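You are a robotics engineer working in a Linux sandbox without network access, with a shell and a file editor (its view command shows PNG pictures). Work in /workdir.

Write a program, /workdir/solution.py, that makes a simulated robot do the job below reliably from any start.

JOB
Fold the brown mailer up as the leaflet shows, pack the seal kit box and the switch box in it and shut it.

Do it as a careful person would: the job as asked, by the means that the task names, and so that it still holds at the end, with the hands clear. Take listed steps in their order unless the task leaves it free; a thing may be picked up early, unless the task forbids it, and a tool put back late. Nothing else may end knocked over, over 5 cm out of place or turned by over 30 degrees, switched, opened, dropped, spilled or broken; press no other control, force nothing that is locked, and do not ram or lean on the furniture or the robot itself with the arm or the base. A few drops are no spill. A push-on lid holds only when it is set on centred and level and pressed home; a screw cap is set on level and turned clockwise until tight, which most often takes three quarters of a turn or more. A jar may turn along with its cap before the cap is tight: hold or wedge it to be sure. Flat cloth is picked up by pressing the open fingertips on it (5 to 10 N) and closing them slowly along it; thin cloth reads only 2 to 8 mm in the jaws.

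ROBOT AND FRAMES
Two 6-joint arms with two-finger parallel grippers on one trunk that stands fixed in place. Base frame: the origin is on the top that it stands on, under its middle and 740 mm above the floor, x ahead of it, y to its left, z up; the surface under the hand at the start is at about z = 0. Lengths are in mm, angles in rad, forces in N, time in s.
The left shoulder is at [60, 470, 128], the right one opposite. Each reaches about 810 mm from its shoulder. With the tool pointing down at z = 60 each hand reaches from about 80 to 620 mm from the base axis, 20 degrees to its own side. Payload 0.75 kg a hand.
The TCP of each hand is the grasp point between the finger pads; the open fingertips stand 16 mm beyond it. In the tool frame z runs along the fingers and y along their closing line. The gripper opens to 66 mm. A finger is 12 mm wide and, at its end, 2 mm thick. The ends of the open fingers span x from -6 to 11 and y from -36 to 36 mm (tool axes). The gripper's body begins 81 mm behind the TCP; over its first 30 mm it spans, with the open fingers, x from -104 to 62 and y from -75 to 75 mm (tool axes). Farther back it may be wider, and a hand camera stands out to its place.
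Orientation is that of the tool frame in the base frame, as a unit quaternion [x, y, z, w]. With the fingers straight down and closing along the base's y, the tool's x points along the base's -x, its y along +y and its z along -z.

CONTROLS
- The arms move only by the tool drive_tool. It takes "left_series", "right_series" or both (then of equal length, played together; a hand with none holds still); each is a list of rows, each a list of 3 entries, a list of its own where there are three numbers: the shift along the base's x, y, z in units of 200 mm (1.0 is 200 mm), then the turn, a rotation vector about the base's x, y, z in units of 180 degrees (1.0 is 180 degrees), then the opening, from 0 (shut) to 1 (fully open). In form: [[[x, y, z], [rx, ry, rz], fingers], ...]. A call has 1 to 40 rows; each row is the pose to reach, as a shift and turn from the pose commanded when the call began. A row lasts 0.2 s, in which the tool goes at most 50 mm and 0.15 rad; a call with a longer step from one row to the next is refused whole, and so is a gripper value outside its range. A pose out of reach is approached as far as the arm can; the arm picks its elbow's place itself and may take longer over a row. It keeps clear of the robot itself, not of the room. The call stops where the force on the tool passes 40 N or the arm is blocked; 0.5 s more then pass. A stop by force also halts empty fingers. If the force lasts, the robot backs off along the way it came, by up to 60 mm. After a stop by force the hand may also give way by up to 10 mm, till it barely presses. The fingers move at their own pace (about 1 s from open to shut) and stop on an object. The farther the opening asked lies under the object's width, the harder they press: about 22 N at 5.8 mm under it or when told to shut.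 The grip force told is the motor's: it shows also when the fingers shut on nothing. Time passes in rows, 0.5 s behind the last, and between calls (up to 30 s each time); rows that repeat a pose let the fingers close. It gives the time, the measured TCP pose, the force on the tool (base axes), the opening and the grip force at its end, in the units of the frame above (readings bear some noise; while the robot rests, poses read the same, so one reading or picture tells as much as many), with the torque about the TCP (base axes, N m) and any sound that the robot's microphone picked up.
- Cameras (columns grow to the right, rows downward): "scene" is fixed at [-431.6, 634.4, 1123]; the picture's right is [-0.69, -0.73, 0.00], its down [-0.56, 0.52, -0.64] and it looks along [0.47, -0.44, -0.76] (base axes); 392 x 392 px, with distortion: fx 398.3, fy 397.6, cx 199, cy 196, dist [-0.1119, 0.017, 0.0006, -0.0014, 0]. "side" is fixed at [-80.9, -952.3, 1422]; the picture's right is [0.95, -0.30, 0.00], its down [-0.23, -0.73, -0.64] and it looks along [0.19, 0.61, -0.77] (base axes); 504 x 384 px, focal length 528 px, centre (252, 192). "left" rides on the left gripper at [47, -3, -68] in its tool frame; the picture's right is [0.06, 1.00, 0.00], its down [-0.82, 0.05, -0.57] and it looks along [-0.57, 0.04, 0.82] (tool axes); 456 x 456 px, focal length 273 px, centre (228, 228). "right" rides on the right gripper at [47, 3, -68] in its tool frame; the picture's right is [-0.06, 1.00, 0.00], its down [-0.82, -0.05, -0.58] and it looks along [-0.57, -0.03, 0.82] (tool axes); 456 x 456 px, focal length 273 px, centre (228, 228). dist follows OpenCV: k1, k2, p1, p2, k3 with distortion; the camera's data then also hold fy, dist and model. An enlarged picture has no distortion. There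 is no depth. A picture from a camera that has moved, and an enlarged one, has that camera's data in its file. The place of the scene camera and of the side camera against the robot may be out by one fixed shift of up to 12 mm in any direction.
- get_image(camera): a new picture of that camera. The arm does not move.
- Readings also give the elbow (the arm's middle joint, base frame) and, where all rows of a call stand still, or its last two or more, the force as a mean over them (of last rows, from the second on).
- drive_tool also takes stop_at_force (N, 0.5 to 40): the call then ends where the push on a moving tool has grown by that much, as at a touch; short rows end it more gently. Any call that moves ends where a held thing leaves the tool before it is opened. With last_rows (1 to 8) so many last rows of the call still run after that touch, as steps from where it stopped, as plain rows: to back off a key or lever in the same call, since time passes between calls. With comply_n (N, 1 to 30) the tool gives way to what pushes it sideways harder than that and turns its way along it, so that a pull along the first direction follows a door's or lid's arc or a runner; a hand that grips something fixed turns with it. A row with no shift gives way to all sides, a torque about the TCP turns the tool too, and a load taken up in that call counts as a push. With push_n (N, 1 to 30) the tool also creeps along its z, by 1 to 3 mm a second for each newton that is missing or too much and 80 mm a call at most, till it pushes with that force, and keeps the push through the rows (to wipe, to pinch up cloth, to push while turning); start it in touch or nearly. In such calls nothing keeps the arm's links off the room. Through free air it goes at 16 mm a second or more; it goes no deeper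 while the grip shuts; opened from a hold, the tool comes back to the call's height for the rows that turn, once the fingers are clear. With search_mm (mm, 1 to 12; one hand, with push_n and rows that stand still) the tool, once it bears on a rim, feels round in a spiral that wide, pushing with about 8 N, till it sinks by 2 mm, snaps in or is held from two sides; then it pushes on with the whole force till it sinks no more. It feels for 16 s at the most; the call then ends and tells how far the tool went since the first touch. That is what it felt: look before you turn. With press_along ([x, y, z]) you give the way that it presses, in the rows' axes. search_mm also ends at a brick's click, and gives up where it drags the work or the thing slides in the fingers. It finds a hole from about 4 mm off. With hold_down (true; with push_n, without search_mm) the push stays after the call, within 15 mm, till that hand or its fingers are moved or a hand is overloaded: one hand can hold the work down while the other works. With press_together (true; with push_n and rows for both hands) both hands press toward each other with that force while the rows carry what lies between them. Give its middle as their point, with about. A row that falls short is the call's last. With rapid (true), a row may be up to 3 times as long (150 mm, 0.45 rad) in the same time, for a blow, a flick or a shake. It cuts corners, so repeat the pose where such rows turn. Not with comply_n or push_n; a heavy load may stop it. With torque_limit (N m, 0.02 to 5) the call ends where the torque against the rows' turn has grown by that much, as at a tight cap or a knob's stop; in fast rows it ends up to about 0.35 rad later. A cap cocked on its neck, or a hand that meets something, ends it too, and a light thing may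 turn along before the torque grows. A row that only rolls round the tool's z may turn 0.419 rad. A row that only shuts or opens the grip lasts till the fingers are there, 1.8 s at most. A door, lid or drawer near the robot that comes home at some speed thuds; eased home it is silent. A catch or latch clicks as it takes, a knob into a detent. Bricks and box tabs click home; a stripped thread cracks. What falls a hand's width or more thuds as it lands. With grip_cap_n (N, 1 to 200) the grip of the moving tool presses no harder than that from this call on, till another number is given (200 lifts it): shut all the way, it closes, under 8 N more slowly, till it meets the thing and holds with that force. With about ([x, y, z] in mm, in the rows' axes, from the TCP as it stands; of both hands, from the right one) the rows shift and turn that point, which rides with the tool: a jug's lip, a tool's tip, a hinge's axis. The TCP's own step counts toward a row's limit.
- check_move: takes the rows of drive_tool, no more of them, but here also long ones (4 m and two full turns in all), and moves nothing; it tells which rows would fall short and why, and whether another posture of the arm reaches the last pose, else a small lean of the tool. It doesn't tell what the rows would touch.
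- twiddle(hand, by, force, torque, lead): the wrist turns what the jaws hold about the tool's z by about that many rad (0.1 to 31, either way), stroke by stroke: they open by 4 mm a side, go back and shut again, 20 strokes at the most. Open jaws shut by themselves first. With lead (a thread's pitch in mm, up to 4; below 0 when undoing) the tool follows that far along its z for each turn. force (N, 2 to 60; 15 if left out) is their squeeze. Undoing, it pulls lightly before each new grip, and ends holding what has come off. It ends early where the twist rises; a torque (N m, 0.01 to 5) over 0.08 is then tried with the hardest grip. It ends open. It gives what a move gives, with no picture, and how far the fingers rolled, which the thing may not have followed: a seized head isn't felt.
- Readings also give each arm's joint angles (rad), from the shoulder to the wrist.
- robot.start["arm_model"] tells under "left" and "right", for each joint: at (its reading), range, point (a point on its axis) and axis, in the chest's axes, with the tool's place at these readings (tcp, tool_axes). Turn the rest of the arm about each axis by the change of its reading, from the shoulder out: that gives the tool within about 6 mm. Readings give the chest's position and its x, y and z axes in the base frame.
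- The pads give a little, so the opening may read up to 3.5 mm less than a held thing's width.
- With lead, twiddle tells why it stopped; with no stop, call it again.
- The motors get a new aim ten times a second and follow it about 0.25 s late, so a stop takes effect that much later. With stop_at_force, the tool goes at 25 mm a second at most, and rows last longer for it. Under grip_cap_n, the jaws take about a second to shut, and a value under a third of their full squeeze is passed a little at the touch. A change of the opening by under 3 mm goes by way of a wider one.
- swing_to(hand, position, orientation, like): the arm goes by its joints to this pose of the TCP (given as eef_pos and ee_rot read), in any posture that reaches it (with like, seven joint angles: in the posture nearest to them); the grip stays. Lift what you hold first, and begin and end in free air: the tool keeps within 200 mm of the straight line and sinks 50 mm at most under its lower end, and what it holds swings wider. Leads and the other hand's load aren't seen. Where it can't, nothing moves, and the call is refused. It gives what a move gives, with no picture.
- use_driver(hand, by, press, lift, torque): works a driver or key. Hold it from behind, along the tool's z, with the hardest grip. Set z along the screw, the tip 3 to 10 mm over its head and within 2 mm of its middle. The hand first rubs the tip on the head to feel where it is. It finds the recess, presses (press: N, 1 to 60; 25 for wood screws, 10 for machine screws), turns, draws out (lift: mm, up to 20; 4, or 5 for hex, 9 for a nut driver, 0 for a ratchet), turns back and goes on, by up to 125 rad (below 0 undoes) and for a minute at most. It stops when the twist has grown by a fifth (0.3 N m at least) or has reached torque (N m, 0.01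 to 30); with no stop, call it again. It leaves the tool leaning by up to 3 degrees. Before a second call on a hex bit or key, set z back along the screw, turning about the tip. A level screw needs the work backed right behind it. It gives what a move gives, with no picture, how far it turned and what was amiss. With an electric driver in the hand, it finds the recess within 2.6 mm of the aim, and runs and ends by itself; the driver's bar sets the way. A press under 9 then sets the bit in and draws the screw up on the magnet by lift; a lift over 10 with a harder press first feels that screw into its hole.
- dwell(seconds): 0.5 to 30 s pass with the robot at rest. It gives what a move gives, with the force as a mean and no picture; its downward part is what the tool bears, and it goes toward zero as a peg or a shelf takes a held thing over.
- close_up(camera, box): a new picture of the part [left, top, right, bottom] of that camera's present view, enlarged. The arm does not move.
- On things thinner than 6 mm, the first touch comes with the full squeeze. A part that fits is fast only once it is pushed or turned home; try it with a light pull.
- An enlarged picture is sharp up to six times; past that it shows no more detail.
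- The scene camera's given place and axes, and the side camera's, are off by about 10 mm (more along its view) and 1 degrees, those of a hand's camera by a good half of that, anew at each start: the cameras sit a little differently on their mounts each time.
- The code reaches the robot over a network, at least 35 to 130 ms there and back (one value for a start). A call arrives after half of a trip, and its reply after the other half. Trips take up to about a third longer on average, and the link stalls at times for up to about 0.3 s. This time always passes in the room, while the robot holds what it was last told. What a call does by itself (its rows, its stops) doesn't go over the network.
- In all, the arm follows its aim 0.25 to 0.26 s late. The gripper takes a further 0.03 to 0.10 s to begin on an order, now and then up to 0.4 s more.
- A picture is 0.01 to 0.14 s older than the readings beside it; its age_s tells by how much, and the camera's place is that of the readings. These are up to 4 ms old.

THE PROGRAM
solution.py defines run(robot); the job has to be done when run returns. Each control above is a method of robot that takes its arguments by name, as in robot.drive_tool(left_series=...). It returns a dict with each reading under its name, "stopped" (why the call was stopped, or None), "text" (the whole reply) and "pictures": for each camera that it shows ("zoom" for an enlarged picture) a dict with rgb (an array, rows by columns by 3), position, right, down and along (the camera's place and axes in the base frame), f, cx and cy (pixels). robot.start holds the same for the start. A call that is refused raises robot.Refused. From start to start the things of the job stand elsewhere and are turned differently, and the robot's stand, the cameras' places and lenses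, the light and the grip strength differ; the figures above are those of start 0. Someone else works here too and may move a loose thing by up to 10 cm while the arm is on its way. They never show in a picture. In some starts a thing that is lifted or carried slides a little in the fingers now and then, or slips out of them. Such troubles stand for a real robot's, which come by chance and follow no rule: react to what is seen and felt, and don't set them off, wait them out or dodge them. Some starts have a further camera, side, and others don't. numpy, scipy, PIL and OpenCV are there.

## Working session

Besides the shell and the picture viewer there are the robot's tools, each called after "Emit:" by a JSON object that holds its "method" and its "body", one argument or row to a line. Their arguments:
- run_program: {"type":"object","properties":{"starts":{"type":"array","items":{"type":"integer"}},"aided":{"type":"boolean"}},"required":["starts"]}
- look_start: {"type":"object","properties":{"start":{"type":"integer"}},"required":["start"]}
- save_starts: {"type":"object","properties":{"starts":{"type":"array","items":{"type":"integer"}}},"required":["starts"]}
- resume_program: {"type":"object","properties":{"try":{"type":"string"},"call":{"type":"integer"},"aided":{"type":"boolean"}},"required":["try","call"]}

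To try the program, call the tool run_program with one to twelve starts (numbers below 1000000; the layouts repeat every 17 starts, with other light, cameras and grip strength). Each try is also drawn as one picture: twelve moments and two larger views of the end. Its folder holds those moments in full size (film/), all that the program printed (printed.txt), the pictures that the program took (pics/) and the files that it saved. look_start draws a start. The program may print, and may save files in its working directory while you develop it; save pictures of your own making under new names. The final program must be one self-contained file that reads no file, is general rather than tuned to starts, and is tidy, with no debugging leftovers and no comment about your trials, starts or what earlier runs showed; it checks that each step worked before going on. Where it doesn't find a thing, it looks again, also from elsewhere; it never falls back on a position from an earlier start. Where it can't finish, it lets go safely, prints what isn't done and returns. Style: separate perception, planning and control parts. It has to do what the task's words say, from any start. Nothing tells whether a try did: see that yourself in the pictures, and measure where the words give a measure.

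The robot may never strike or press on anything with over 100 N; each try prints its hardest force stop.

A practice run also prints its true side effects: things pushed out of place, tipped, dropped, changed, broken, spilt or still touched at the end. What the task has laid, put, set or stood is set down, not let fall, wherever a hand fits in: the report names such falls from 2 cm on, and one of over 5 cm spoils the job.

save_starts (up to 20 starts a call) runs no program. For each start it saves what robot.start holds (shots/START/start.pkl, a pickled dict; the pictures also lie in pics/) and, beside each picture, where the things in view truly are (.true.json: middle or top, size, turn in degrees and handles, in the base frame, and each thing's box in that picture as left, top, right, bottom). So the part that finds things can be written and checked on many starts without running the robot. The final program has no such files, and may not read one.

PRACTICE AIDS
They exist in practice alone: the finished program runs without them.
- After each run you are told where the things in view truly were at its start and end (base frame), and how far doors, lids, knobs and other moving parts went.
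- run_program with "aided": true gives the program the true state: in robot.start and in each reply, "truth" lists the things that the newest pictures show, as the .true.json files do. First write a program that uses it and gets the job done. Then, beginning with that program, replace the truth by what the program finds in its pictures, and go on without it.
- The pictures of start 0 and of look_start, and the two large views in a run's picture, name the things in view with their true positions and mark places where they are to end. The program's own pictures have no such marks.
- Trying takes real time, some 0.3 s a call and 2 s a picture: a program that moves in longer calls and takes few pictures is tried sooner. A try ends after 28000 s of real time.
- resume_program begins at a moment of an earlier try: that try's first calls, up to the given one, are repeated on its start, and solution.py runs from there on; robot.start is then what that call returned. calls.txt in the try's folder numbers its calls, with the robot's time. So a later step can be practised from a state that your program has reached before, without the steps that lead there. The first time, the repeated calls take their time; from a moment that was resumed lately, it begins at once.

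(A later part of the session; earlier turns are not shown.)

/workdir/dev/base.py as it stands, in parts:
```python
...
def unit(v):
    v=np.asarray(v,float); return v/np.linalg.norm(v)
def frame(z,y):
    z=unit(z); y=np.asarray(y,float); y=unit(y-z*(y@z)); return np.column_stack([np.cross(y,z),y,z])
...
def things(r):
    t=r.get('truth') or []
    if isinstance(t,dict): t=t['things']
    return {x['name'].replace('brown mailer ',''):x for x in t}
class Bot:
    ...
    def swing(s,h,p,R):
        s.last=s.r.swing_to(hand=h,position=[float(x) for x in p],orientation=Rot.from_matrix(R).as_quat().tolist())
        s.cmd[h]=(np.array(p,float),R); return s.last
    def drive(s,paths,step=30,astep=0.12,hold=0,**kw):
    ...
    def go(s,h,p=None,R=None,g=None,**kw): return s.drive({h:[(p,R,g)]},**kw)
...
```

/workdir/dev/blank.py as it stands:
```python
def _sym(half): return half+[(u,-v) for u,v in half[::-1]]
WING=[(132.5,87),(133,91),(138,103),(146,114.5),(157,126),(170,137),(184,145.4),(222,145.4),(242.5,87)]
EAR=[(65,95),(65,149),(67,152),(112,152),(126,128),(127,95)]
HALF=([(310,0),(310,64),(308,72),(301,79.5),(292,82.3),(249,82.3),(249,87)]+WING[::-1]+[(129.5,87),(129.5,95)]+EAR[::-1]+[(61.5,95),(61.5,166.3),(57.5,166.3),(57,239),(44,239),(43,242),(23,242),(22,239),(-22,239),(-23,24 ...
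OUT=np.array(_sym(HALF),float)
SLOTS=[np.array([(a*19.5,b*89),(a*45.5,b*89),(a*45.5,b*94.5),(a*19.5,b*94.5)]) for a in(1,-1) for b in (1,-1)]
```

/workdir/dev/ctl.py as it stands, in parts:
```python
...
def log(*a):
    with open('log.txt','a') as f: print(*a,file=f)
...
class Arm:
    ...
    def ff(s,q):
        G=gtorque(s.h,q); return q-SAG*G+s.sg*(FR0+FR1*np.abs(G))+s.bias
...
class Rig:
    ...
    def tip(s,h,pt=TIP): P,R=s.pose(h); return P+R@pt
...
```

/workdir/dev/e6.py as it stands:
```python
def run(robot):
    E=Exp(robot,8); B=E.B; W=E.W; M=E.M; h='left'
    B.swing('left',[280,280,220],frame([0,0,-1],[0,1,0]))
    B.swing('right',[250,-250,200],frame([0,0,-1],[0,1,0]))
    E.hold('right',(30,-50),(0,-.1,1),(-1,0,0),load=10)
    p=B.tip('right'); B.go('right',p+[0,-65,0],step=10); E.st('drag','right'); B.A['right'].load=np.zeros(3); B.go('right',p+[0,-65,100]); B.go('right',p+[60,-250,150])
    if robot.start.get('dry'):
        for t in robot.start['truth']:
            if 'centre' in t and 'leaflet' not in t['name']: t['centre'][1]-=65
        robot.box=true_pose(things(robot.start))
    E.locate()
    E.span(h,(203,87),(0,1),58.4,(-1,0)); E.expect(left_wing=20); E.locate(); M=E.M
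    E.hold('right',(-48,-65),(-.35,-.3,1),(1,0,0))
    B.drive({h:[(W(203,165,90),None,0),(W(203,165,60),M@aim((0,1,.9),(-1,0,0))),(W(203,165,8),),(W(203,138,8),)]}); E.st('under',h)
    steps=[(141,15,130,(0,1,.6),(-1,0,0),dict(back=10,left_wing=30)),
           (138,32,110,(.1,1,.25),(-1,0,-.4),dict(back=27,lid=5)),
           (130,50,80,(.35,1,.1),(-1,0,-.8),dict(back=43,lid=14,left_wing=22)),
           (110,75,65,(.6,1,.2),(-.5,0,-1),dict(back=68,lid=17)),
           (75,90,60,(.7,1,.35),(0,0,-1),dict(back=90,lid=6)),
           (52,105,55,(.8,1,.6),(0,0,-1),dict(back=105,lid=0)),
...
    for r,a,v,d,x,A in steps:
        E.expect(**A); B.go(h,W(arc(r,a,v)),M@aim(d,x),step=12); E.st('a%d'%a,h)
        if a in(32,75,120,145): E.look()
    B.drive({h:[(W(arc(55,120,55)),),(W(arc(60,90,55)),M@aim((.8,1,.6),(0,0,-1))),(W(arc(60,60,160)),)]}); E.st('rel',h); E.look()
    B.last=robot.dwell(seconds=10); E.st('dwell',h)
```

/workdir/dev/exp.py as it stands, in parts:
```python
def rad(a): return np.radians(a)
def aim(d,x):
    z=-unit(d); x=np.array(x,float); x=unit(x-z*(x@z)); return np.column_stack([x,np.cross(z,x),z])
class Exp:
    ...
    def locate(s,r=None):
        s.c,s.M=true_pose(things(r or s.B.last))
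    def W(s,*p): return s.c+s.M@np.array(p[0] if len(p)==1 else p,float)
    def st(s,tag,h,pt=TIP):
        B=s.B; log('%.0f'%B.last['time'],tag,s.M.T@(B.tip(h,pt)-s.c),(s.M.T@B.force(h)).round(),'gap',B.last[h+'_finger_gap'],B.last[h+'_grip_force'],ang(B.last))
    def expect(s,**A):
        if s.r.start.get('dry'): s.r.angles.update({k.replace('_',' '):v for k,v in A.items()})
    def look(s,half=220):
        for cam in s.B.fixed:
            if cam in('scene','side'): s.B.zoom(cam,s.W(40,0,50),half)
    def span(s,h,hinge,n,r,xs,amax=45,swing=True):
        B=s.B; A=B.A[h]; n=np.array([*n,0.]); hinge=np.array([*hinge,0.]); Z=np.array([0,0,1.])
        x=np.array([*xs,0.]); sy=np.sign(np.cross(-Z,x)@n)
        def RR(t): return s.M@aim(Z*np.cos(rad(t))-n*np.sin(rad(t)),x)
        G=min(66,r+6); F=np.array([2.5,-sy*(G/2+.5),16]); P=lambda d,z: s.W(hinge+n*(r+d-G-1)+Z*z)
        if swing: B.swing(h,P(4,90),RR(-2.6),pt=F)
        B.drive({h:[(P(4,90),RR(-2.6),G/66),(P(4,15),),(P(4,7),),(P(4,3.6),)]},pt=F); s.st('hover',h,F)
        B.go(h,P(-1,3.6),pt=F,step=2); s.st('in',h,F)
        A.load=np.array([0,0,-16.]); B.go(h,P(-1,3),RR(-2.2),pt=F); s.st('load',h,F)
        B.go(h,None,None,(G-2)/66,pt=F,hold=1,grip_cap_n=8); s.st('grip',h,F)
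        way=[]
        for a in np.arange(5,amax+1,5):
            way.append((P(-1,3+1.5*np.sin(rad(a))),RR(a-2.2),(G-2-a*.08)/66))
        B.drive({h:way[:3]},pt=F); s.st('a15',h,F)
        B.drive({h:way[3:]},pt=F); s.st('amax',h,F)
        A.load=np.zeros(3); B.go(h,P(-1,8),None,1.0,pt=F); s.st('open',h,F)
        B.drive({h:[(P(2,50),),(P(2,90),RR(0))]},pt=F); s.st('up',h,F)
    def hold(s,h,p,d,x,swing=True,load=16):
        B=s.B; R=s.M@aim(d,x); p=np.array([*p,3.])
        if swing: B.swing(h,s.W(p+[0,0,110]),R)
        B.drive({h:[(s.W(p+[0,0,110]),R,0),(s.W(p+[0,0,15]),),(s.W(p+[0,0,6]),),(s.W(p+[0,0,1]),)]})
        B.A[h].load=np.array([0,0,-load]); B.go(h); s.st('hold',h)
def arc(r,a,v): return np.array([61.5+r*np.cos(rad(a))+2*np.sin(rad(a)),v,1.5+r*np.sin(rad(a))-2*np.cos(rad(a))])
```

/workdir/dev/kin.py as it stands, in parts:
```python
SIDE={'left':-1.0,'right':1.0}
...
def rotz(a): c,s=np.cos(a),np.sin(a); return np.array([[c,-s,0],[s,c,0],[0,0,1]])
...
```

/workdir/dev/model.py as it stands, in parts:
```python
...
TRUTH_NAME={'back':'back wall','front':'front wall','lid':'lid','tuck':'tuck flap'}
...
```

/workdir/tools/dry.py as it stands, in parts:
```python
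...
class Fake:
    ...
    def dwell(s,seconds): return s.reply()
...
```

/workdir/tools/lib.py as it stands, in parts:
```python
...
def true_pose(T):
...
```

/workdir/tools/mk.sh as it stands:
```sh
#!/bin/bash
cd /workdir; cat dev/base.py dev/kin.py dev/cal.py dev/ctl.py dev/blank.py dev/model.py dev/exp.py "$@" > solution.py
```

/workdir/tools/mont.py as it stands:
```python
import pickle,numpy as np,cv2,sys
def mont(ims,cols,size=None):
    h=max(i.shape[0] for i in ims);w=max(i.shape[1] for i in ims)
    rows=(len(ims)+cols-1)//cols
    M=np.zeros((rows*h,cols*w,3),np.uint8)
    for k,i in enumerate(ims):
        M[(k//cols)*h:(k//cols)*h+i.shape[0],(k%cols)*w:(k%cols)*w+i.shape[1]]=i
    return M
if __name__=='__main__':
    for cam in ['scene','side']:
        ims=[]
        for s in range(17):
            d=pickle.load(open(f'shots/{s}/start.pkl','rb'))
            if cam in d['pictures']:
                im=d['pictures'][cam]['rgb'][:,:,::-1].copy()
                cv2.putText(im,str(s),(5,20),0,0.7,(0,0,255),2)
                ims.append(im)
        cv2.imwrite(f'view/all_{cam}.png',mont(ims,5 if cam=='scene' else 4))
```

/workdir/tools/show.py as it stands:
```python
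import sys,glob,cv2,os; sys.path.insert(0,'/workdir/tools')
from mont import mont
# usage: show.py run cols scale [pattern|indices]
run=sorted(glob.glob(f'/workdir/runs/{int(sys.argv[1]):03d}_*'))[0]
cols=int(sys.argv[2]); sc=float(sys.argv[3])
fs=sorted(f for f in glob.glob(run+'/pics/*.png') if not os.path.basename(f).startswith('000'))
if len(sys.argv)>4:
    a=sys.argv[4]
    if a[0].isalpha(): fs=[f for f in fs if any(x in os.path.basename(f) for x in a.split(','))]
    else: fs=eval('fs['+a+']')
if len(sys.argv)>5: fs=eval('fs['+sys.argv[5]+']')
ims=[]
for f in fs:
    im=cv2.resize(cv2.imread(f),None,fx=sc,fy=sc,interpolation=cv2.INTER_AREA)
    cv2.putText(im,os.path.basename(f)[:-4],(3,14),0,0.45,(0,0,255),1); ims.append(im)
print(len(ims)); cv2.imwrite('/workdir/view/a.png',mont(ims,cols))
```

```bash
cd /workdir; python - <<'EOF'
s=open('dev/exp.py').read()
s=s.replace("""        s.c,s.M=true_pose(things(r or s.B.last))
""","""        s.c,s.M=s.r.box if s.r.start.get('dry') else true_pose(things(r or s.B.last))
    def drag(s,goal,yaw,swing=True):
        B=s.B; s.locate(); c0=s.c.copy(); d=np.r_[goal,0]-c0; rot=rad(yaw)-np.arctan2(s.M[1,0],s.M[0,0])
        Rs={h:aim((0,-.15*SIDE[h],1),(-1,0,0)) for h in SIDE}; ps={h:s.W(20,-135*SIDE[h],0) for h in SIDE}
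        if swing:
            for h in SIDE: B.swing(h,ps[h]+[0,0,80],Rs[h])
        B.drive({h:[(ps[h]+[0,0,60],Rs[h],0),(ps[h]+[0,0,12],),(ps[h]+[0,0,4],)] for h in SIDE})
        for h in SIDE: B.A[h].load=np.array([0,0,-20.])
        B.drive({h:[(None,)] for h in SIDE},hold=1)
        way={h:[(c0+d*t+rotz(rot*t)@(ps[h]-c0)+[0,0,4],) for t in (.33,.67,1)] for h in SIDE}
        for h in SIDE: B.A[h].load+=unit(way[h][0][0]-ps[h]-[0,0,4])*.4*20
        B.drive(way,step=6)
        for h in SIDE: B.A[h].load=np.zeros(3)
        B.drive({h:[(B.tip(h)+[0,0,80],)] for h in SIDE})
        if s.r.start.get('dry'): s.r.box=(np.r_[goal,0.],rotz(rad(yaw)))
        s.locate(); s.st('dragged','left')
""")
a=s.index("    def span("); b=s.index("    def hold(")
s=s[:a]+'''    def span(s,h,hinge,n,r,xs,tilts=(28,45),swing=True):
        B=s.B; A=B.A[h]; n=np.array([*n,0.]); hinge=np.array([*hinge,0.]); Z=np.array([0,0,1.])
        x=np.array([*xs,0.]); sy=np.sign(np.cross(-Z,x)@n)
        def RR(t): return s.M@aim(Z*np.cos(rad(t))-n*np.sin(rad(t)),x)
        G=min(66,r+5); F=np.array([2.5,-sy*(G/2+.5),16]); P=lambda d,z: s.W(hinge+n*(r+d-G-1)+Z*z)
        if swing: B.swing(h,P(4,90),RR(-2.6),pt=F)
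        for amax in tilts:
            B.drive({h:[(P(4,30),RR(-2.6),G/66),(P(4,12),),(P(4,7),),(P(4,3.6),)]},pt=F); s.st('hover',h,F)
            B.go(h,P(0,3.3),pt=F,step=2); s.st('in',h,F)
            A.load=np.array([0,0,-20.]); B.go(h,P(0,3),RR(-2.2),pt=F); s.st('load',h,F)
            B.go(h,None,None,(G-3)/66,pt=F,hold=1,grip_cap_n=8); s.st('grip',h,F)
            way=[(P(0,3+1.5*np.sin(rad(a))),RR(a-2.2),(G-3-a*.08)/66) for a in np.linspace(0,amax,int(amax/7)+1)[1:]]
            B.drive({h:way},pt=F,astep=.14); s.st('amax',h,F)
            A.load=np.zeros(3); B.go(h,P(0,8),None,1.0,pt=F); s.st('open',h,F)
            B.drive({h:[(P(2,30),)]},pt=F); s.st('up',h,F); s.locate()
        B.go(h,P(2,90),RR(0),pt=F)
'''+s[b:]
open('dev/exp.py','w').write(s)
s=open('dev/e6.py').read()
a=s.index("    B.swing('left',[280"); b=s.index("    E.span(")
s=s[:a]+"    B.swing('left',[280,280,220],frame([0,0,-1],[0,1,0]))\n    E.drag((135,-5),0)\n    B.go('right',[220,-250,150])\n"+s[b:]
open('dev/e6.py','w').write(s)
EOF
tools/mk.sh dev/e6.py; python tools/dry.py 8 | grep -E ":|UNRE"
```

```text
12 drive1  l q=[0.9 0.5 1.6 0.  1.  0.9] marg 0.74 |q4| 1.01 step 0.02 leaflet:39(l.d405)
13 drive2  l q=[0.9 0.5 1.6 0.  1.  0.9] marg 0.74 |q4| 1.02 step 0.00 leaflet:39(l.d405)
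14 drive4  l q=[ 1.   0.8  1.1 -0.2  1.6  1.1] marg 0.45 |q4| 1.02 step 0.16 leaflet:27(l.d405)
19 drive1  l q=[0.9 0.5 1.6 0.  1.  0.9] marg 0.74 |q4| 1.01 step 0.02 leaflet:39(l.d405)
20 drive2  l q=[0.9 0.5 1.6 0.  1.  0.9] marg 0.74 |q4| 1.02 step 0.00 leaflet:39(l.d405)
21 drive6  l q=[ 1.1  1.1  0.7 -0.3  2.1  1. ] marg 0.14 |q4| 1.02 step 0.23 leaflet:18(l.d405)
22 drive1  l q=[ 1.1  1.   0.7 -0.4  2.1  1. ] marg 0.11 |q4| 2.05 step 0.07 leaflet:32(l.d405)
23 drive2  l q=[ 1.1  1.   0.6 -0.4  2.1  1. ] marg 0.07 |q4| 2.09 step 0.02 leaflet:39(l.d405)
25 swing  r q=[ 1.7  0.   1.9 -0.5  1.  -1.1] marg 1.19 |q4| 0.98 step 0.00 mast:7(r.rail)
26 drive8  r q=[ 1.7  0.2  2.1 -0.6  0.7 -0.9] marg 0.99 |q4| 0.66 step 0.06 mast:11(r.rail)
27 drive1  r q=[ 1.7  0.2  2.1 -0.6  0.7 -0.9] marg 0.97 |q4| 0.66 step 0.03 mast:14(r.rail)
30 drive5  l q=[ 0.5  0.4  2.2  1.8  1.2 -1.4] marg 0.85 |q4| 0.84 step 0.13 left wing:0(l.finger)
31 drive5  l q=[ 0.6  0.4  2.1  1.7  1.4 -1.7] marg 0.78 |q4| 1.15 step 0.06 left wing:0(l.finger)
32 drive6  l q=[ 0.7  0.4  2.1  1.6  1.3 -2. ] marg 0.78 |q4| 1.34 step 0.07 lid:9(l.finger) left wing:4(l.finger)
33 drive5  l q=[ 0.8  0.4  2.1  1.5  1.2 -2.5] marg 0.58 |q4| 1.25 step 0.09 back:5(l.finger) lid:9(l.finger) left wing:7(l.finger) left back ear:7(l.finger)
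```

Emit:
{"method": "run_program", "body": {
  "starts": [8],
  "aided": true
}}

```text
start 8: the program ran to its end; ended at 78 s after 49 calls; force stops 0; side effects: sp box is still touched; picture: runs/016_start8/film.png
truly, at the start (base frame, mm): brown mailer middle [133.0, 65.0, 2.0], turned -83.0 degrees; seal kit box middle [520.0, -277.0, 10.0], turned 65.0 degrees; brown mailer inside top [137.0, 65.0, 3.0], turned -83.0 degrees; switch box middle [172.0, -226.0, 11.0], turned 140.0 degrees; brown mailer lid middle [321.0, 88.0, 2.0], turned to 0.0 degrees (shut 90.0, open 0.0); brown mailer tuck flap middle [410.0, 99.0, 2.0], turned to -0.0 degrees (shut 90.0, open 0.0); brown mailer right lid wing middle [335.0, -24.0, 2.0], turned to 0.0 degrees (shut 90.0, open 0.0); mailer leaflet middle [556.0, 91.0, 133.0], turned -102.0 degrees; brown mailer back wall middle [228.0, 76.0, 2.0], turned to -0.0 degrees (shut 90.0, open 0.0); brown mailer left lid wing middle [308.0, 199.0, 2.0], turned to 0.0 degrees (shut 90.0, open 0.0); brown mailer right back ear middle [241.0, -46.0, 2.0], turned to 0.0 degrees (shut 90.0, open 0.0); brown mailer left back ear middle [211.0, 198.0, 2.0], turned to 0.0 degrees (shut 90.0, open 0.0); stapler arm middle [581.0, -475.0, 41.0], turned to -0.0 degrees (shut 0.0, open 9.0); brown mailer right outer wall middle [149.0, -67.0, 2.0], turned to 0.0 degrees (shut 90.0, open 0.0); brown mailer right wall top middle [153.0, -104.0, 2.0], turned to 0.0 degrees (shut 90.0, open 0.0); brown mailer left outer wall middle [117.0, 196.0, 2.0], turned to 0.0 degrees (shut 90.0, open 0.0)
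truly, at the end (base frame, mm): brown mailer middle [134.0, -4.0, 2.0], turned -90.0 degrees; seal kit box middle [520.0, -277.0, 10.0], turned 65.0 degrees; brown mailer inside top [138.0, -4.0, 3.0], turned -90.0 degrees; switch box middle [173.0, -269.0, 11.0], turned 177.0 degrees; brown mailer right front ear middle [39.0, -126.0, 2.0], turned to 0.0 degrees (shut 90.0, open 0.0); brown mailer left back ear middle [228.0, 119.0, 2.0], turned to 0.2 degrees (shut 90.0, open 0.0); brown mailer front wall middle [38.0, -3.0, 2.0], turned to 0.1 degrees (shut 90.0, open 0.0); brown mailer right outer wall middle [133.0, -136.0, 2.0], turned to 0.0 degrees (shut 90.0, open 0.0); brown mailer right wall top middle [133.0, -174.0, 2.0], turned to 0.1 degrees (shut 90.0, open 0.0); brown mailer left wall top middle [134.0, 166.0, 2.0], turned to 0.4 degrees (shut 90.0, open 0.0); brown mailer left inner wall middle [134.0, 203.0, 2.0], turned to -0.0 degrees (shut 90.0, open 0.0); brown mailer left outer wall middle [134.0, 129.0, 2.0], turned to 0.1 degrees (shut 90.0, open 0.0); brown mailer left lid wing middle [324.0, 106.0, 11.0], turned to 21.4 degrees (shut 90.0, open 0.0); brown mailer right inner wall middle [133.0, -210.0, 2.0], turned to -0.0 degrees (shut 90.0, open 0.0); brown mailer right back ear middle [228.0, -126.0, 2.0], turned to 0.0 degrees (shut 90.0, open 0.0); brown mailer back wall middle [229.0, -4.0, 2.0], turned to -0.0 degrees (shut 90.0, open 0.0)
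truly, parts that move: brown mailer lid turns from 90 (shut) to 0 (open) degrees: 0 at the start, 0 to 0.1 on the way, 0.1 at the end; brown mailer tuck flap turns from 90 (shut) to 0 (open) degrees: -0 at the start, -0.4 to 0.2 on the way, -0.4 at the end; brown mailer right lid wing turns from 90 (shut) to 0 (open) degrees: 0 at the start, 0 to 0.2 on the way, 0.2 at the end; brown mailer back wall turns from 90 (shut) to 0 (open) degrees: -0 at the start, -0.1 to 0.3 on the way, -0 at the end; brown mailer left lid wing turns from 90 (shut) to 0 (open) degrees: 0 at the start, 0 to 49.3 on the way, 21.4 at the end; brown mailer right back ear turns from 90 (shut) to 0 (open) degrees: 0 at the start, 0 to 0 on the way, 0 at the end; brown mailer left back ear turns from 90 (shut) to 0 (open) degrees: 0 at the start, 0 to 0.2 on the way, 0.2 at the end; stapler arm turns from 0 (shut) to 9 (open) degrees: -0 at the start, -0 to -0 on the way, -0 at the end
```

```bash
cd /workdir; cat runs/016*/log.txt; python tools/show.py 16 5 0.7
```

```text
13 dragged [ 25.3 128.8  84.8] [-0.  0. -3.] gap 0.0 24.5 M[134, 2, 2] -88 t0 lwt=0.4
18 hover [203.8  87.3   4.1] [ 0. -1.  3.] gap 63.6 0.0 M[134, 2, 2] -88 t0 lwt=0.4
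20 in [201.8  80.7   4.1] [-3.  4.  0.] gap 63.6 0.2 M[134, 2, 2] -88 t0 lwt=0.4
20 load [202.1  81.1   2.9] [ 2. -1. 11.] gap 63.8 1.7 M[134, 2, 2] -88 t0 lwt=0.4
22 grip [201.9  81.4   2.9] [ 2. -2. 11.] gap 63.1 6.1 M[133, 2, 2] -88 t0 lwt=0.4
24 amax [201.7  78.8   1.4] [-3.  7.  9.] gap 57.2 0.1 M[133, 1, 2] -88 t0 llw=6.3 lwt=0.4
24 open [203.7  80.5  12.6] [ 0.  1. -2.] gap 66.3 0.1 M[134, 0, 2] -89 t0 llw=6.3 lwt=0.4
25 up [203.   82.3  33. ] [-0.  1. -3.] gap 66.3 0.0 M[134, 0, 2] -89 t0 llw=6.3 lwt=0.4
28 hover [202.9  86.3   2.5] [-1.  1.  1.] gap 66.3 0.0 M[134, 0, 2] -89 t0 llw=6.3 lwt=0.4
29 in [203.7  80.3   4.6] [-3.  4. -0.] gap 66.3 0.1 M[134, 0, 2] -89 t0 llw=6.3 lwt=0.4
30 load [202.7  81.1   1.6] [-1. -1. 12.] gap 66.3 0.1 M[134, 0, 2] -89 t0 llw=6.3 lwt=0.4
36 grip [202.2  80.3   2.5] [ 3. -3. 16.] gap 64.4 4.9 M[133, 1, 2] -88 t0 llw=6.4 lwt=0.4
37 amax [203.5  77.6   1.1] [-3.  9.  8.] gap 56.1 1.8 M[133, -2, 2] -89 t0 llw=49 lwt=0.4
39 open [204.1  79.1  11.7] [ 1. -2. -2.] gap 65.9 0.1 M[133, -3, 2] -90 t0 llw=21 lwt=0.4
40 up [203.6  82.1  32.3] [-0.  0. -2.] gap 65.9 0.0 M[133, -3, 2] -90 t0 llw=21 lwt=0.4
48 hold [-49.4 -66.5   3.7] [ 1.  3. 12.] gap 0.0 22.7 M[133, -3, 2] -90 t0 llw=21
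52 under [205.1 138.3   7.1] [-3.  3.  2.] gap 7.7 0.0 M[134, -4, 2] -90 t0 llw=22
53 a15 [198.5 130.5  32.3] [ 4. -2. -3.] gap 0.0 0.1 M[134, -4, 2] -90 t0 bw=0.3 llw=37 tf=-0.3
54 a32 [180.9 110.   72.3] [-3.  1.  2.] gap 0.0 0.0 M[134, -4, 2] -90 t0 llw=21 tf=-0.4
56 a50 [145.7  79.9  98.9] [-3.  2.  2.] gap 0.0 0.0 M[134, -4, 2] -90 t0 llw=21 tf=-0.4
58 a75 [ 93.8  65.7 108.8] [ 0.  0. -3.] gap 0.0 0.1 M[134, -4, 2] -90 t0 llw=21 lwt=0.4
60 a90 [63.6 61.1 76.2] [ 1. -1.  2.] gap 0.0 0.0 M[134, -4, 2] -90 t0 llw=21 lwt=0.4
61 a105 [50.7 54.  52.5] [-1.  0. -4.] gap 0.0 0.0 M[134, -4, 2] -90 t0 llw=21 lwt=0.4
62 a120 [36.7 53.8 48.4] [-2.  3.  1.] gap 0.0 0.1 M[134, -4, 2] -90 t0 llw=21 lwt=0.4
63 a132 [28.7 54.1 42.3] [ 0.  0. -3.] gap 0.0 0.0 M[134, -4, 2] -90 t0 lwt=0.4
64 a145 [20.5 55.3 34.2] [-3.  4.  1.] gap 0.0 0.1 M[134, -4, 2] -90 t0 lwt=0.4
67 rel [ 93.9 159.5  53.5] [ 3. -2. -2.] gap 0.0 0.0 M[134, -4, 2] -90 t0 llw=21 lwt=0.4
78 dwell [ 92.4 161.4  53.9] [ 2. -1. -2.] gap 0.0 0.2 M[134, -4, 2] -90 t0 llw=21 lwt=0.4
10
```

```bash
cd /workdir; sed -n 24,34p runs/016_start8/calls.txt | cut -c1-150
cat >> dev/exp.py <<'EOF'
import os,copy
class Counted:
    def __init__(s,robot,n=0): s.robot=robot; s.n=n; s.start=robot.start; s.Refused=robot.Refused
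    def __getattr__(s,k):
        if k in('box','angles'): return getattr(s.robot,k)
        f=getattr(s.robot,k)
        def call(**kw): s.n+=1; return f(**kw)
        return call
def staged(robot,S,stages,resume=None):
    dry=robot.start.get('dry'); R=robot if dry else Counted(robot); names=[f.__name__ for f in stages]; k0=0
    if resume:
        D=pickle.load(open('/workdir/runs/%s/ck_%s.pkl'%resume,'rb')); E=D['E']; E.r=E.B.r=R; k0=names.index(resume[1]); R.n=D['n']
        if dry: robot.q={h:E.B.A[h].ff(E.B.A[h].qd) for h in SIDE}; robot.gap={h:66*E.B.A[h].g for h in SIDE}; robot.box=(E.c,E.M); robot.angles.update(D['angles'])
    else: E=Exp(R,S)
    for f in stages[k0:]:
        if not dry:
            E.r=E.B.r=None; E.B.hist=[]; E.B.lastpic=None
            T=things(E.B.last); A={n:T[t]['now'] for n,t in TRUTH_NAME.items() if t in T}
            pickle.dump(dict(E=dict(E=E.__dict__|{'B':E.B.__dict__|{'A':{h:a.__dict__ for h,a in E.B.A.items()}}}),n=R.n,angles=A),open('ck_%s.pkl'%f.__name__,'wb')); E.r=E.B.r=R
        log('#### %s at call %d'%(f.__name__,R.n)); f(E)
def thaw(d):
    mk=lambda C,x:(lambda o:(o.__dict__.update(x),o)[1])(C.__new__(C))
    x=d['E']; return mk(Exp,x|{'B':mk(Rig,x['B']|{'A':{h:mk(Arm,a) for h,a in x['B']['A'].items()}})})
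EOF
sed -i "s/E=D\['E'\]; E.r/E=thaw(D['E']); E.r/" dev/exp.py
cat > dev/e6.py <<'EOF'
def s_drag(E):
    E.B.swing('left',[280,280,220],frame([0,0,-1],[0,1,0])); E.drag((135,-5),0); E.B.go('right',[220,-250,150])
def s_span(E):
    E.span('left',(203,87),(0,1),58.4,(-1,0)); E.expect(left_wing=20); E.locate()
    E.hold('right',(-48,-65),(-.35,-.3,1),(1,0,0))
def s_back(E):
    B=E.B; W=E.W; M=E.M; h='left'
    B.drive({h:[(W(200,165,90),None,0),(W(200,165,60),M@aim((0,1,.9),(-1,0,0))),(W(200,165,7),),(W(200,135,7),)]}); E.st('under',h)
    B.drive({h:[(W(200,124,15),),(W(200,110,22),),(W(200,100,15),),(W(200,92,6),)]},step=6); E.st('root',h)
    steps=[(138,12,88,(0,1,.6),(-1,0,0),dict(back=10,left_wing=50)),
           (138,32,75,(.1,1,.25),(-1,0,-.4),dict(back=27,lid=5,left_wing=35)),
           (130,50,70,(.35,1,.1),(-1,0,-.8),dict(back=43,lid=14,left_wing=28)),
           (110,75,65,(.6,1,.2),(-.5,0,-1),dict(back=68,lid=17)),
           (75,90,60,(.7,1,.35),(0,0,-1),dict(back=90,lid=6)),
           (52,105,55,(.8,1,.6),(0,0,-1),dict(back=105,lid=0)),
           (52,120,55,(1,1,.8),(0,0,-1),dict(back=120,lid=-15)),
           (52,132,55,(1.1,1,1),(0,0,-1),dict(back=132,lid=-35)),
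           (52,145,55,(1.2,1,1.1),(0,0,-1),dict(back=145,lid=-50))]
    for r,a,v,d,x,A in steps:
        E.expect(**A); B.go(h,W(arc(r,a,v)),M@aim(d,x),step=12); E.st('a%d'%a,h)
        if a in(32,75,120,145): E.look()
    B.drive({h:[(W(arc(55,120,55)),),(W(arc(60,90,55)),M@aim((.8,1,.6),(0,0,-1))),(W(arc(60,60,160)),)]}); E.st('rel',h); E.look()
    B.last=E.r.dwell(seconds=10); E.st('dwell',h)
def s_end(E): pass
def run(robot):
    print(os.getcwd(),os.path.exists('/workdir/runs/016_start8/log.txt'))
    staged(robot,8,[s_drag,s_span,s_back,s_end])
EOF
tools/mk.sh dev/e6.py; python tools/dry.py 8 | grep -E "UNRE|table|Err"
```

```text
24 42.2 s drive_tool
25 44.5 s swing_to
26 46.7 s drive_tool
27 47.5 s drive_tool
28 51.6 s drive_tool
29 52.8 s drive_tool
30 54.4 s drive_tool
31 54.6 s close_up
32 54.7 s close_up
33 56.3 s drive_tool
34 58.2 s drive_tool
```

Emit:
{"method": "run_program", "body": {
  "starts": [8],
  "aided": true
}}

```text
start 8: the program ran to its end; ended at 81 s after 50 calls; force stops 0; side effects: sp box is still touched; picture: runs/017_start8/film.png
truly, at the start (base frame, mm): brown mailer middle [133.0, 65.0, 2.0], turned -83.0 degrees; seal kit box middle [520.0, -277.0, 10.0], turned 65.0 degrees; brown mailer inside top [137.0, 65.0, 3.0], turned -83.0 degrees; switch box middle [172.0, -226.0, 11.0], turned 140.0 degrees; brown mailer lid middle [321.0, 88.0, 2.0], turned to 0.0 degrees (shut 90.0, open 0.0); brown mailer tuck flap middle [410.0, 99.0, 2.0], turned to -0.0 degrees (shut 90.0, open 0.0); brown mailer right lid wing middle [335.0, -24.0, 2.0], turned to 0.0 degrees (shut 90.0, open 0.0); mailer leaflet middle [556.0, 91.0, 133.0], turned -102.0 degrees; brown mailer back wall middle [228.0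, 76.0, 2.0], turned to -0.0 degrees (shut 90.0, open 0.0); brown mailer left lid wing middle [308.0, 199.0, 2.0], turned to 0.0 degrees (shut 90.0, open 0.0); brown mailer right back ear middle [241.0, -46.0, 2.0], turned to 0.0 degrees (shut 90.0, open 0.0); brown mailer left back ear middle [211.0, 198.0, 2.0], turned to 0.0 degrees (shut 90.0, open 0.0); stapler arm middle [581.0, -475.0, 41.0], turned to -0.0 degrees (shut 0.0, open 9.0); brown mailer right outer wall middle [149.0, -67.0, 2.0], turned to 0.0 degrees (shut 90.0, open 0.0); brown mailer right wall top middle [153.0, -104.0, 2.0], turned to 0.0 degrees (shut 90.0, open 0.0); brown mailer left outer wall middle [117.0, 196.0, 2.0], turned to 0.0 degrees (shut 90.0, open 0.0)
truly, at the end (base frame, mm): brown mailer middle [140.0, -9.0, 2.0], turned -95.0 degrees; seal kit box middle [520.0, -277.0, 10.0], turned 65.0 degrees; brown mailer inside top [144.0, -9.0, 3.0], turned -95.0 degrees; switch box middle [172.0, -276.0, 11.0], turned -178.0 degrees; brown mailer right front ear middle [34.0, -122.0, 2.0], turned to 0.2 degrees (shut 90.0, open 0.0); brown mailer front wall middle [45.0, 0.0, 2.0], turned to 0.6 degrees (shut 90.0, open 0.0); brown mailer right outer wall middle [127.0, -141.0, 2.0], turned to 0.9 degrees (shut 90.0, open 0.0); brown mailer left back ear middle [245.0, 104.0, 2.0], turned to 0.2 degrees (shut 90.0, open 0.0); brown mailer left inner wall middle [159.0, 197.0, 2.0], turned to -0.0 degrees (shut 90.0, open 0.0); brown mailer left wall top middle [156.0, 160.0, 2.0], turned to 0.3 degrees (shut 90.0, open 0.0); brown mailer left outer wall middle [152.0, 123.0, 2.0], turned to -0.0 degrees (shut 90.0, open 0.0); brown mailer right wall top middle [124.0, -178.0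, 3.0], turned to -0.1 degrees (shut 90.0, open 0.0); brown mailer right inner wall middle [120.0, -214.0, 3.0], turned to -0.0 degrees (shut 90.0, open 0.0); brown mailer left lid wing middle [339.0, 80.0, 18.0], turned to 39.1 degrees (shut 90.0, open 0.0); brown mailer right back ear middle [222.0, -140.0, 2.0], turned to 0.8 degrees (shut 90.0, open 0.0); brown mailer back wall middle [235.0, -18.0, 2.0], turned to -0.1 degrees (shut 90.0, open 0.0)
truly, parts that move: brown mailer lid turns from 90 (shut) to 0 (open) degrees: 0 at the start, -2.2 to 5.3 on the way, 0.1 at the end; brown mailer tuck flap turns from 90 (shut) to 0 (open) degrees: -0 at the start, -3.1 to 0.2 on the way, -1 at the end; brown mailer right lid wing turns from 90 (shut) to 0 (open) degrees: 0 at the start, 0 to 0.1 on the way, 0.1 at the end; brown mailer back wall turns from 90 (shut) to 0 (open) degrees: -0 at the start, -0.1 to 10.5 on the way, -0.1 at the end; brown mailer left lid wing turns from 90 (shut) to 0 (open) degrees: 0 at the start, 0 to 59.9 on the way, 39.1 at the end; brown mailer right back ear turns from 90 (shut) to 0 (open) degrees: 0 at the start, 0 to 0.8 on the way, 0.8 at the end; brown mailer left back ear turns from 90 (shut) to 0 (open) degrees: 0 at the start, 0 to 0.2 on the way, 0.2 at the end; stapler arm turns from 0 (shut) to 9 (open) degrees: -0 at the start, -0 to -0 on the way, -0 at the end
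/workdir/runs/017_start8 True
```

```bash
cd /workdir; cat runs/017*/log.txt | grep -vE "hover| in | load| grip| open"; python tools/show.py 17 5 0.7; ls runs/017*; grep -c . runs/017*/calls.txt
```

```text
#### s_drag at call 0
13 dragged [ 25.1 128.3  85.5] [-0. -0. -3.] gap 0.0 24.5 M[133, 2, 2] -88 t0 lwt=0.4
#### s_span at call 8
23 amax [202.1  80.3   2. ] [-4.  9. 10.] gap 59.6 5.3 M[133, 2, 2] -88 t0 llw=29 lwt=0.4
26 up [203.4  82.5  33.5] [-1.  2. -2.] gap 65.9 0.0 M[133, 1, 2] -88 t0 llw=8.2 lwt=0.4
38 amax [203.1  77.5   1.1] [-3.  9.  8.] gap 56.1 1.5 M[133, -1, 2] -89 t0 llw=51 lwt=0.4
40 up [204.2  82.6  32.1] [ 0.  2. -3.] gap 66.1 0.0 M[133, -2, 2] -90 t0 llw=23 lwt=0.4
47 hold [-48.8 -65.8   4.1] [ 1.  2. 18.] gap 0.0 23.1 M[132, -2, 2] -90 t0 llw=23
#### s_back at call 27
52 under [202.  135.1   6.3] [-3.  5.  2.] gap 7.5 0.1 M[133, -3, 2] -90 t0 llw=24
54 root [201.7  92.5   6.8] [-3.  5.  1.] gap 0.0 0.1 M[136, -5, 2] -93 t0 llw=53
56 a12 [197.2  89.6  25. ] [ 1.  0. -2.] gap 0.0 0.0 M[137, -6, 2] -93 t1 bw=1.5 fw=0.9 llw=55 lid=-2.2 tf=-3.1
57 a32 [181.9  77.2  71. ] [-1.  5.  2.] gap 0.0 0.0 M[140, -8, 8] -95 t6 bw=10 fw=6.2 llw=60 lid=5.3 row=1.5 tf=-1
59 a50 [147.   70.2  99.1] [-3.  2.  2.] gap 0.0 0.1 M[140, -9, 2] -95 t0 fw=0.6 llw=39 lwt=0.3 rbe=0.8 row=0.9
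61 a75 [ 91.9  65.1 107.5] [-0.  1. -3.] gap 0.0 0.0 M[140, -9, 2] -95 t0 fw=0.6 llw=39 lwt=0.3 rbe=0.8 row=0.9
63 a90 [63.4 60.3 73.9] [1. 0. 1.] gap 0.0 0.0 M[140, -9, 2] -95 t0 fw=0.6 llw=39 lwt=0.3 rbe=0.8 row=0.9
64 a105 [49.  55.2 52.3] [-0.  0. -4.] gap 0.0 0.1 M[140, -9, 2] -95 t0 fw=0.6 llw=39 lwt=0.3 row=0.9
65 a120 [38.1 54.6 47.3] [-3.  2.  1.] gap 0.0 0.1 M[140, -9, 2] -95 t0 fw=0.6 lwt=0.3 rbe=0.8 row=0.9
66 a132 [30.  55.4 42.1] [-1. -0. -3.] gap 0.0 0.1 M[140, -9, 2] -95 t0 fw=0.6 lwt=0.3 rbe=0.8 row=0.9
67 a145 [21.9 54.9 31.5] [-2.  3.  1.] gap 0.0 0.1 M[140, -9, 2] -95 t0 fw=0.6 lwt=0.3 rbe=0.8 row=0.9
70 rel [ 93.8 161.3  52.7] [ 4. -3. -4.] gap 0.0 0.0 M[140, -9, 2] -95 t0 fw=0.6 llw=39 lwt=0.3 rbe=0.8 row=0.9
81 dwell [ 92.8 163.4  54.3] [ 1. -2. -2.] gap 0.0 0.0 M[140, -9, 2] -95 t0 fw=0.6 llw=39 lwt=0.3 rbe=0.8 row=0.9
#### s_end at call 50
10
calls.txt
ck_s_back.pkl
ck_s_drag.pkl
ck_s_end.pkl
ck_s_span.pkl
film
film.png
log.txt
pics
printed.txt
solution.py
50
```

```bash
cd /workdir; ls; ls dev tools runs; wc -l dev/*.py tools/*.py
```

```text
cal.pkl
dev
fits.pkl
pics
runs
shots
solution.py
start0
tools
view
dev:
base.py
blank.py
cal.py
ctl.py
e1.py
e2.py
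e3.py
e4.py
e5.py
e6.py
e7.py
exp.py
kin.py
model.py

runs:
002_start4
003_start4
004_start4
005_start11
005_start4
005_start8
006_start11
006_start4
007_start4
008_start11
009_start11
010_start11
010_start4
011_start11
012_start11
013_start8
014_start8
015_start8
016_start8
017_start8

tools:
dry.py
kfit.py
layouts.py
lib.py
mk.sh
mont.py
pnp.py
show.py
summ.py
t1.py
t2.py
t3.py
t4.py
t5.py
t6.py
   66 dev/base.py
    6 dev/blank.py
    6 dev/cal.py
   99 dev/ctl.py
   14 dev/e1.py
   34 dev/e2.py
   17 dev/e3.py
   26 dev/e4.py
   24 dev/e5.py
   27 dev/e6.py
   24 dev/e7.py
   76 dev/exp.py
   27 dev/kin.py
   41 dev/model.py
   88 tools/dry.py
   46 tools/kfit.py
   22 tools/layouts.py
   22 tools/lib.py
   18 tools/mont.py
   88 tools/pnp.py
   16 tools/show.py
   10 tools/summ.py
    4 tools/t1.py
   15 tools/t2.py
   13 tools/t3.py
   25 tools/t4.py
   21 tools/t5.py
    7 tools/t6.py
  882 total
```

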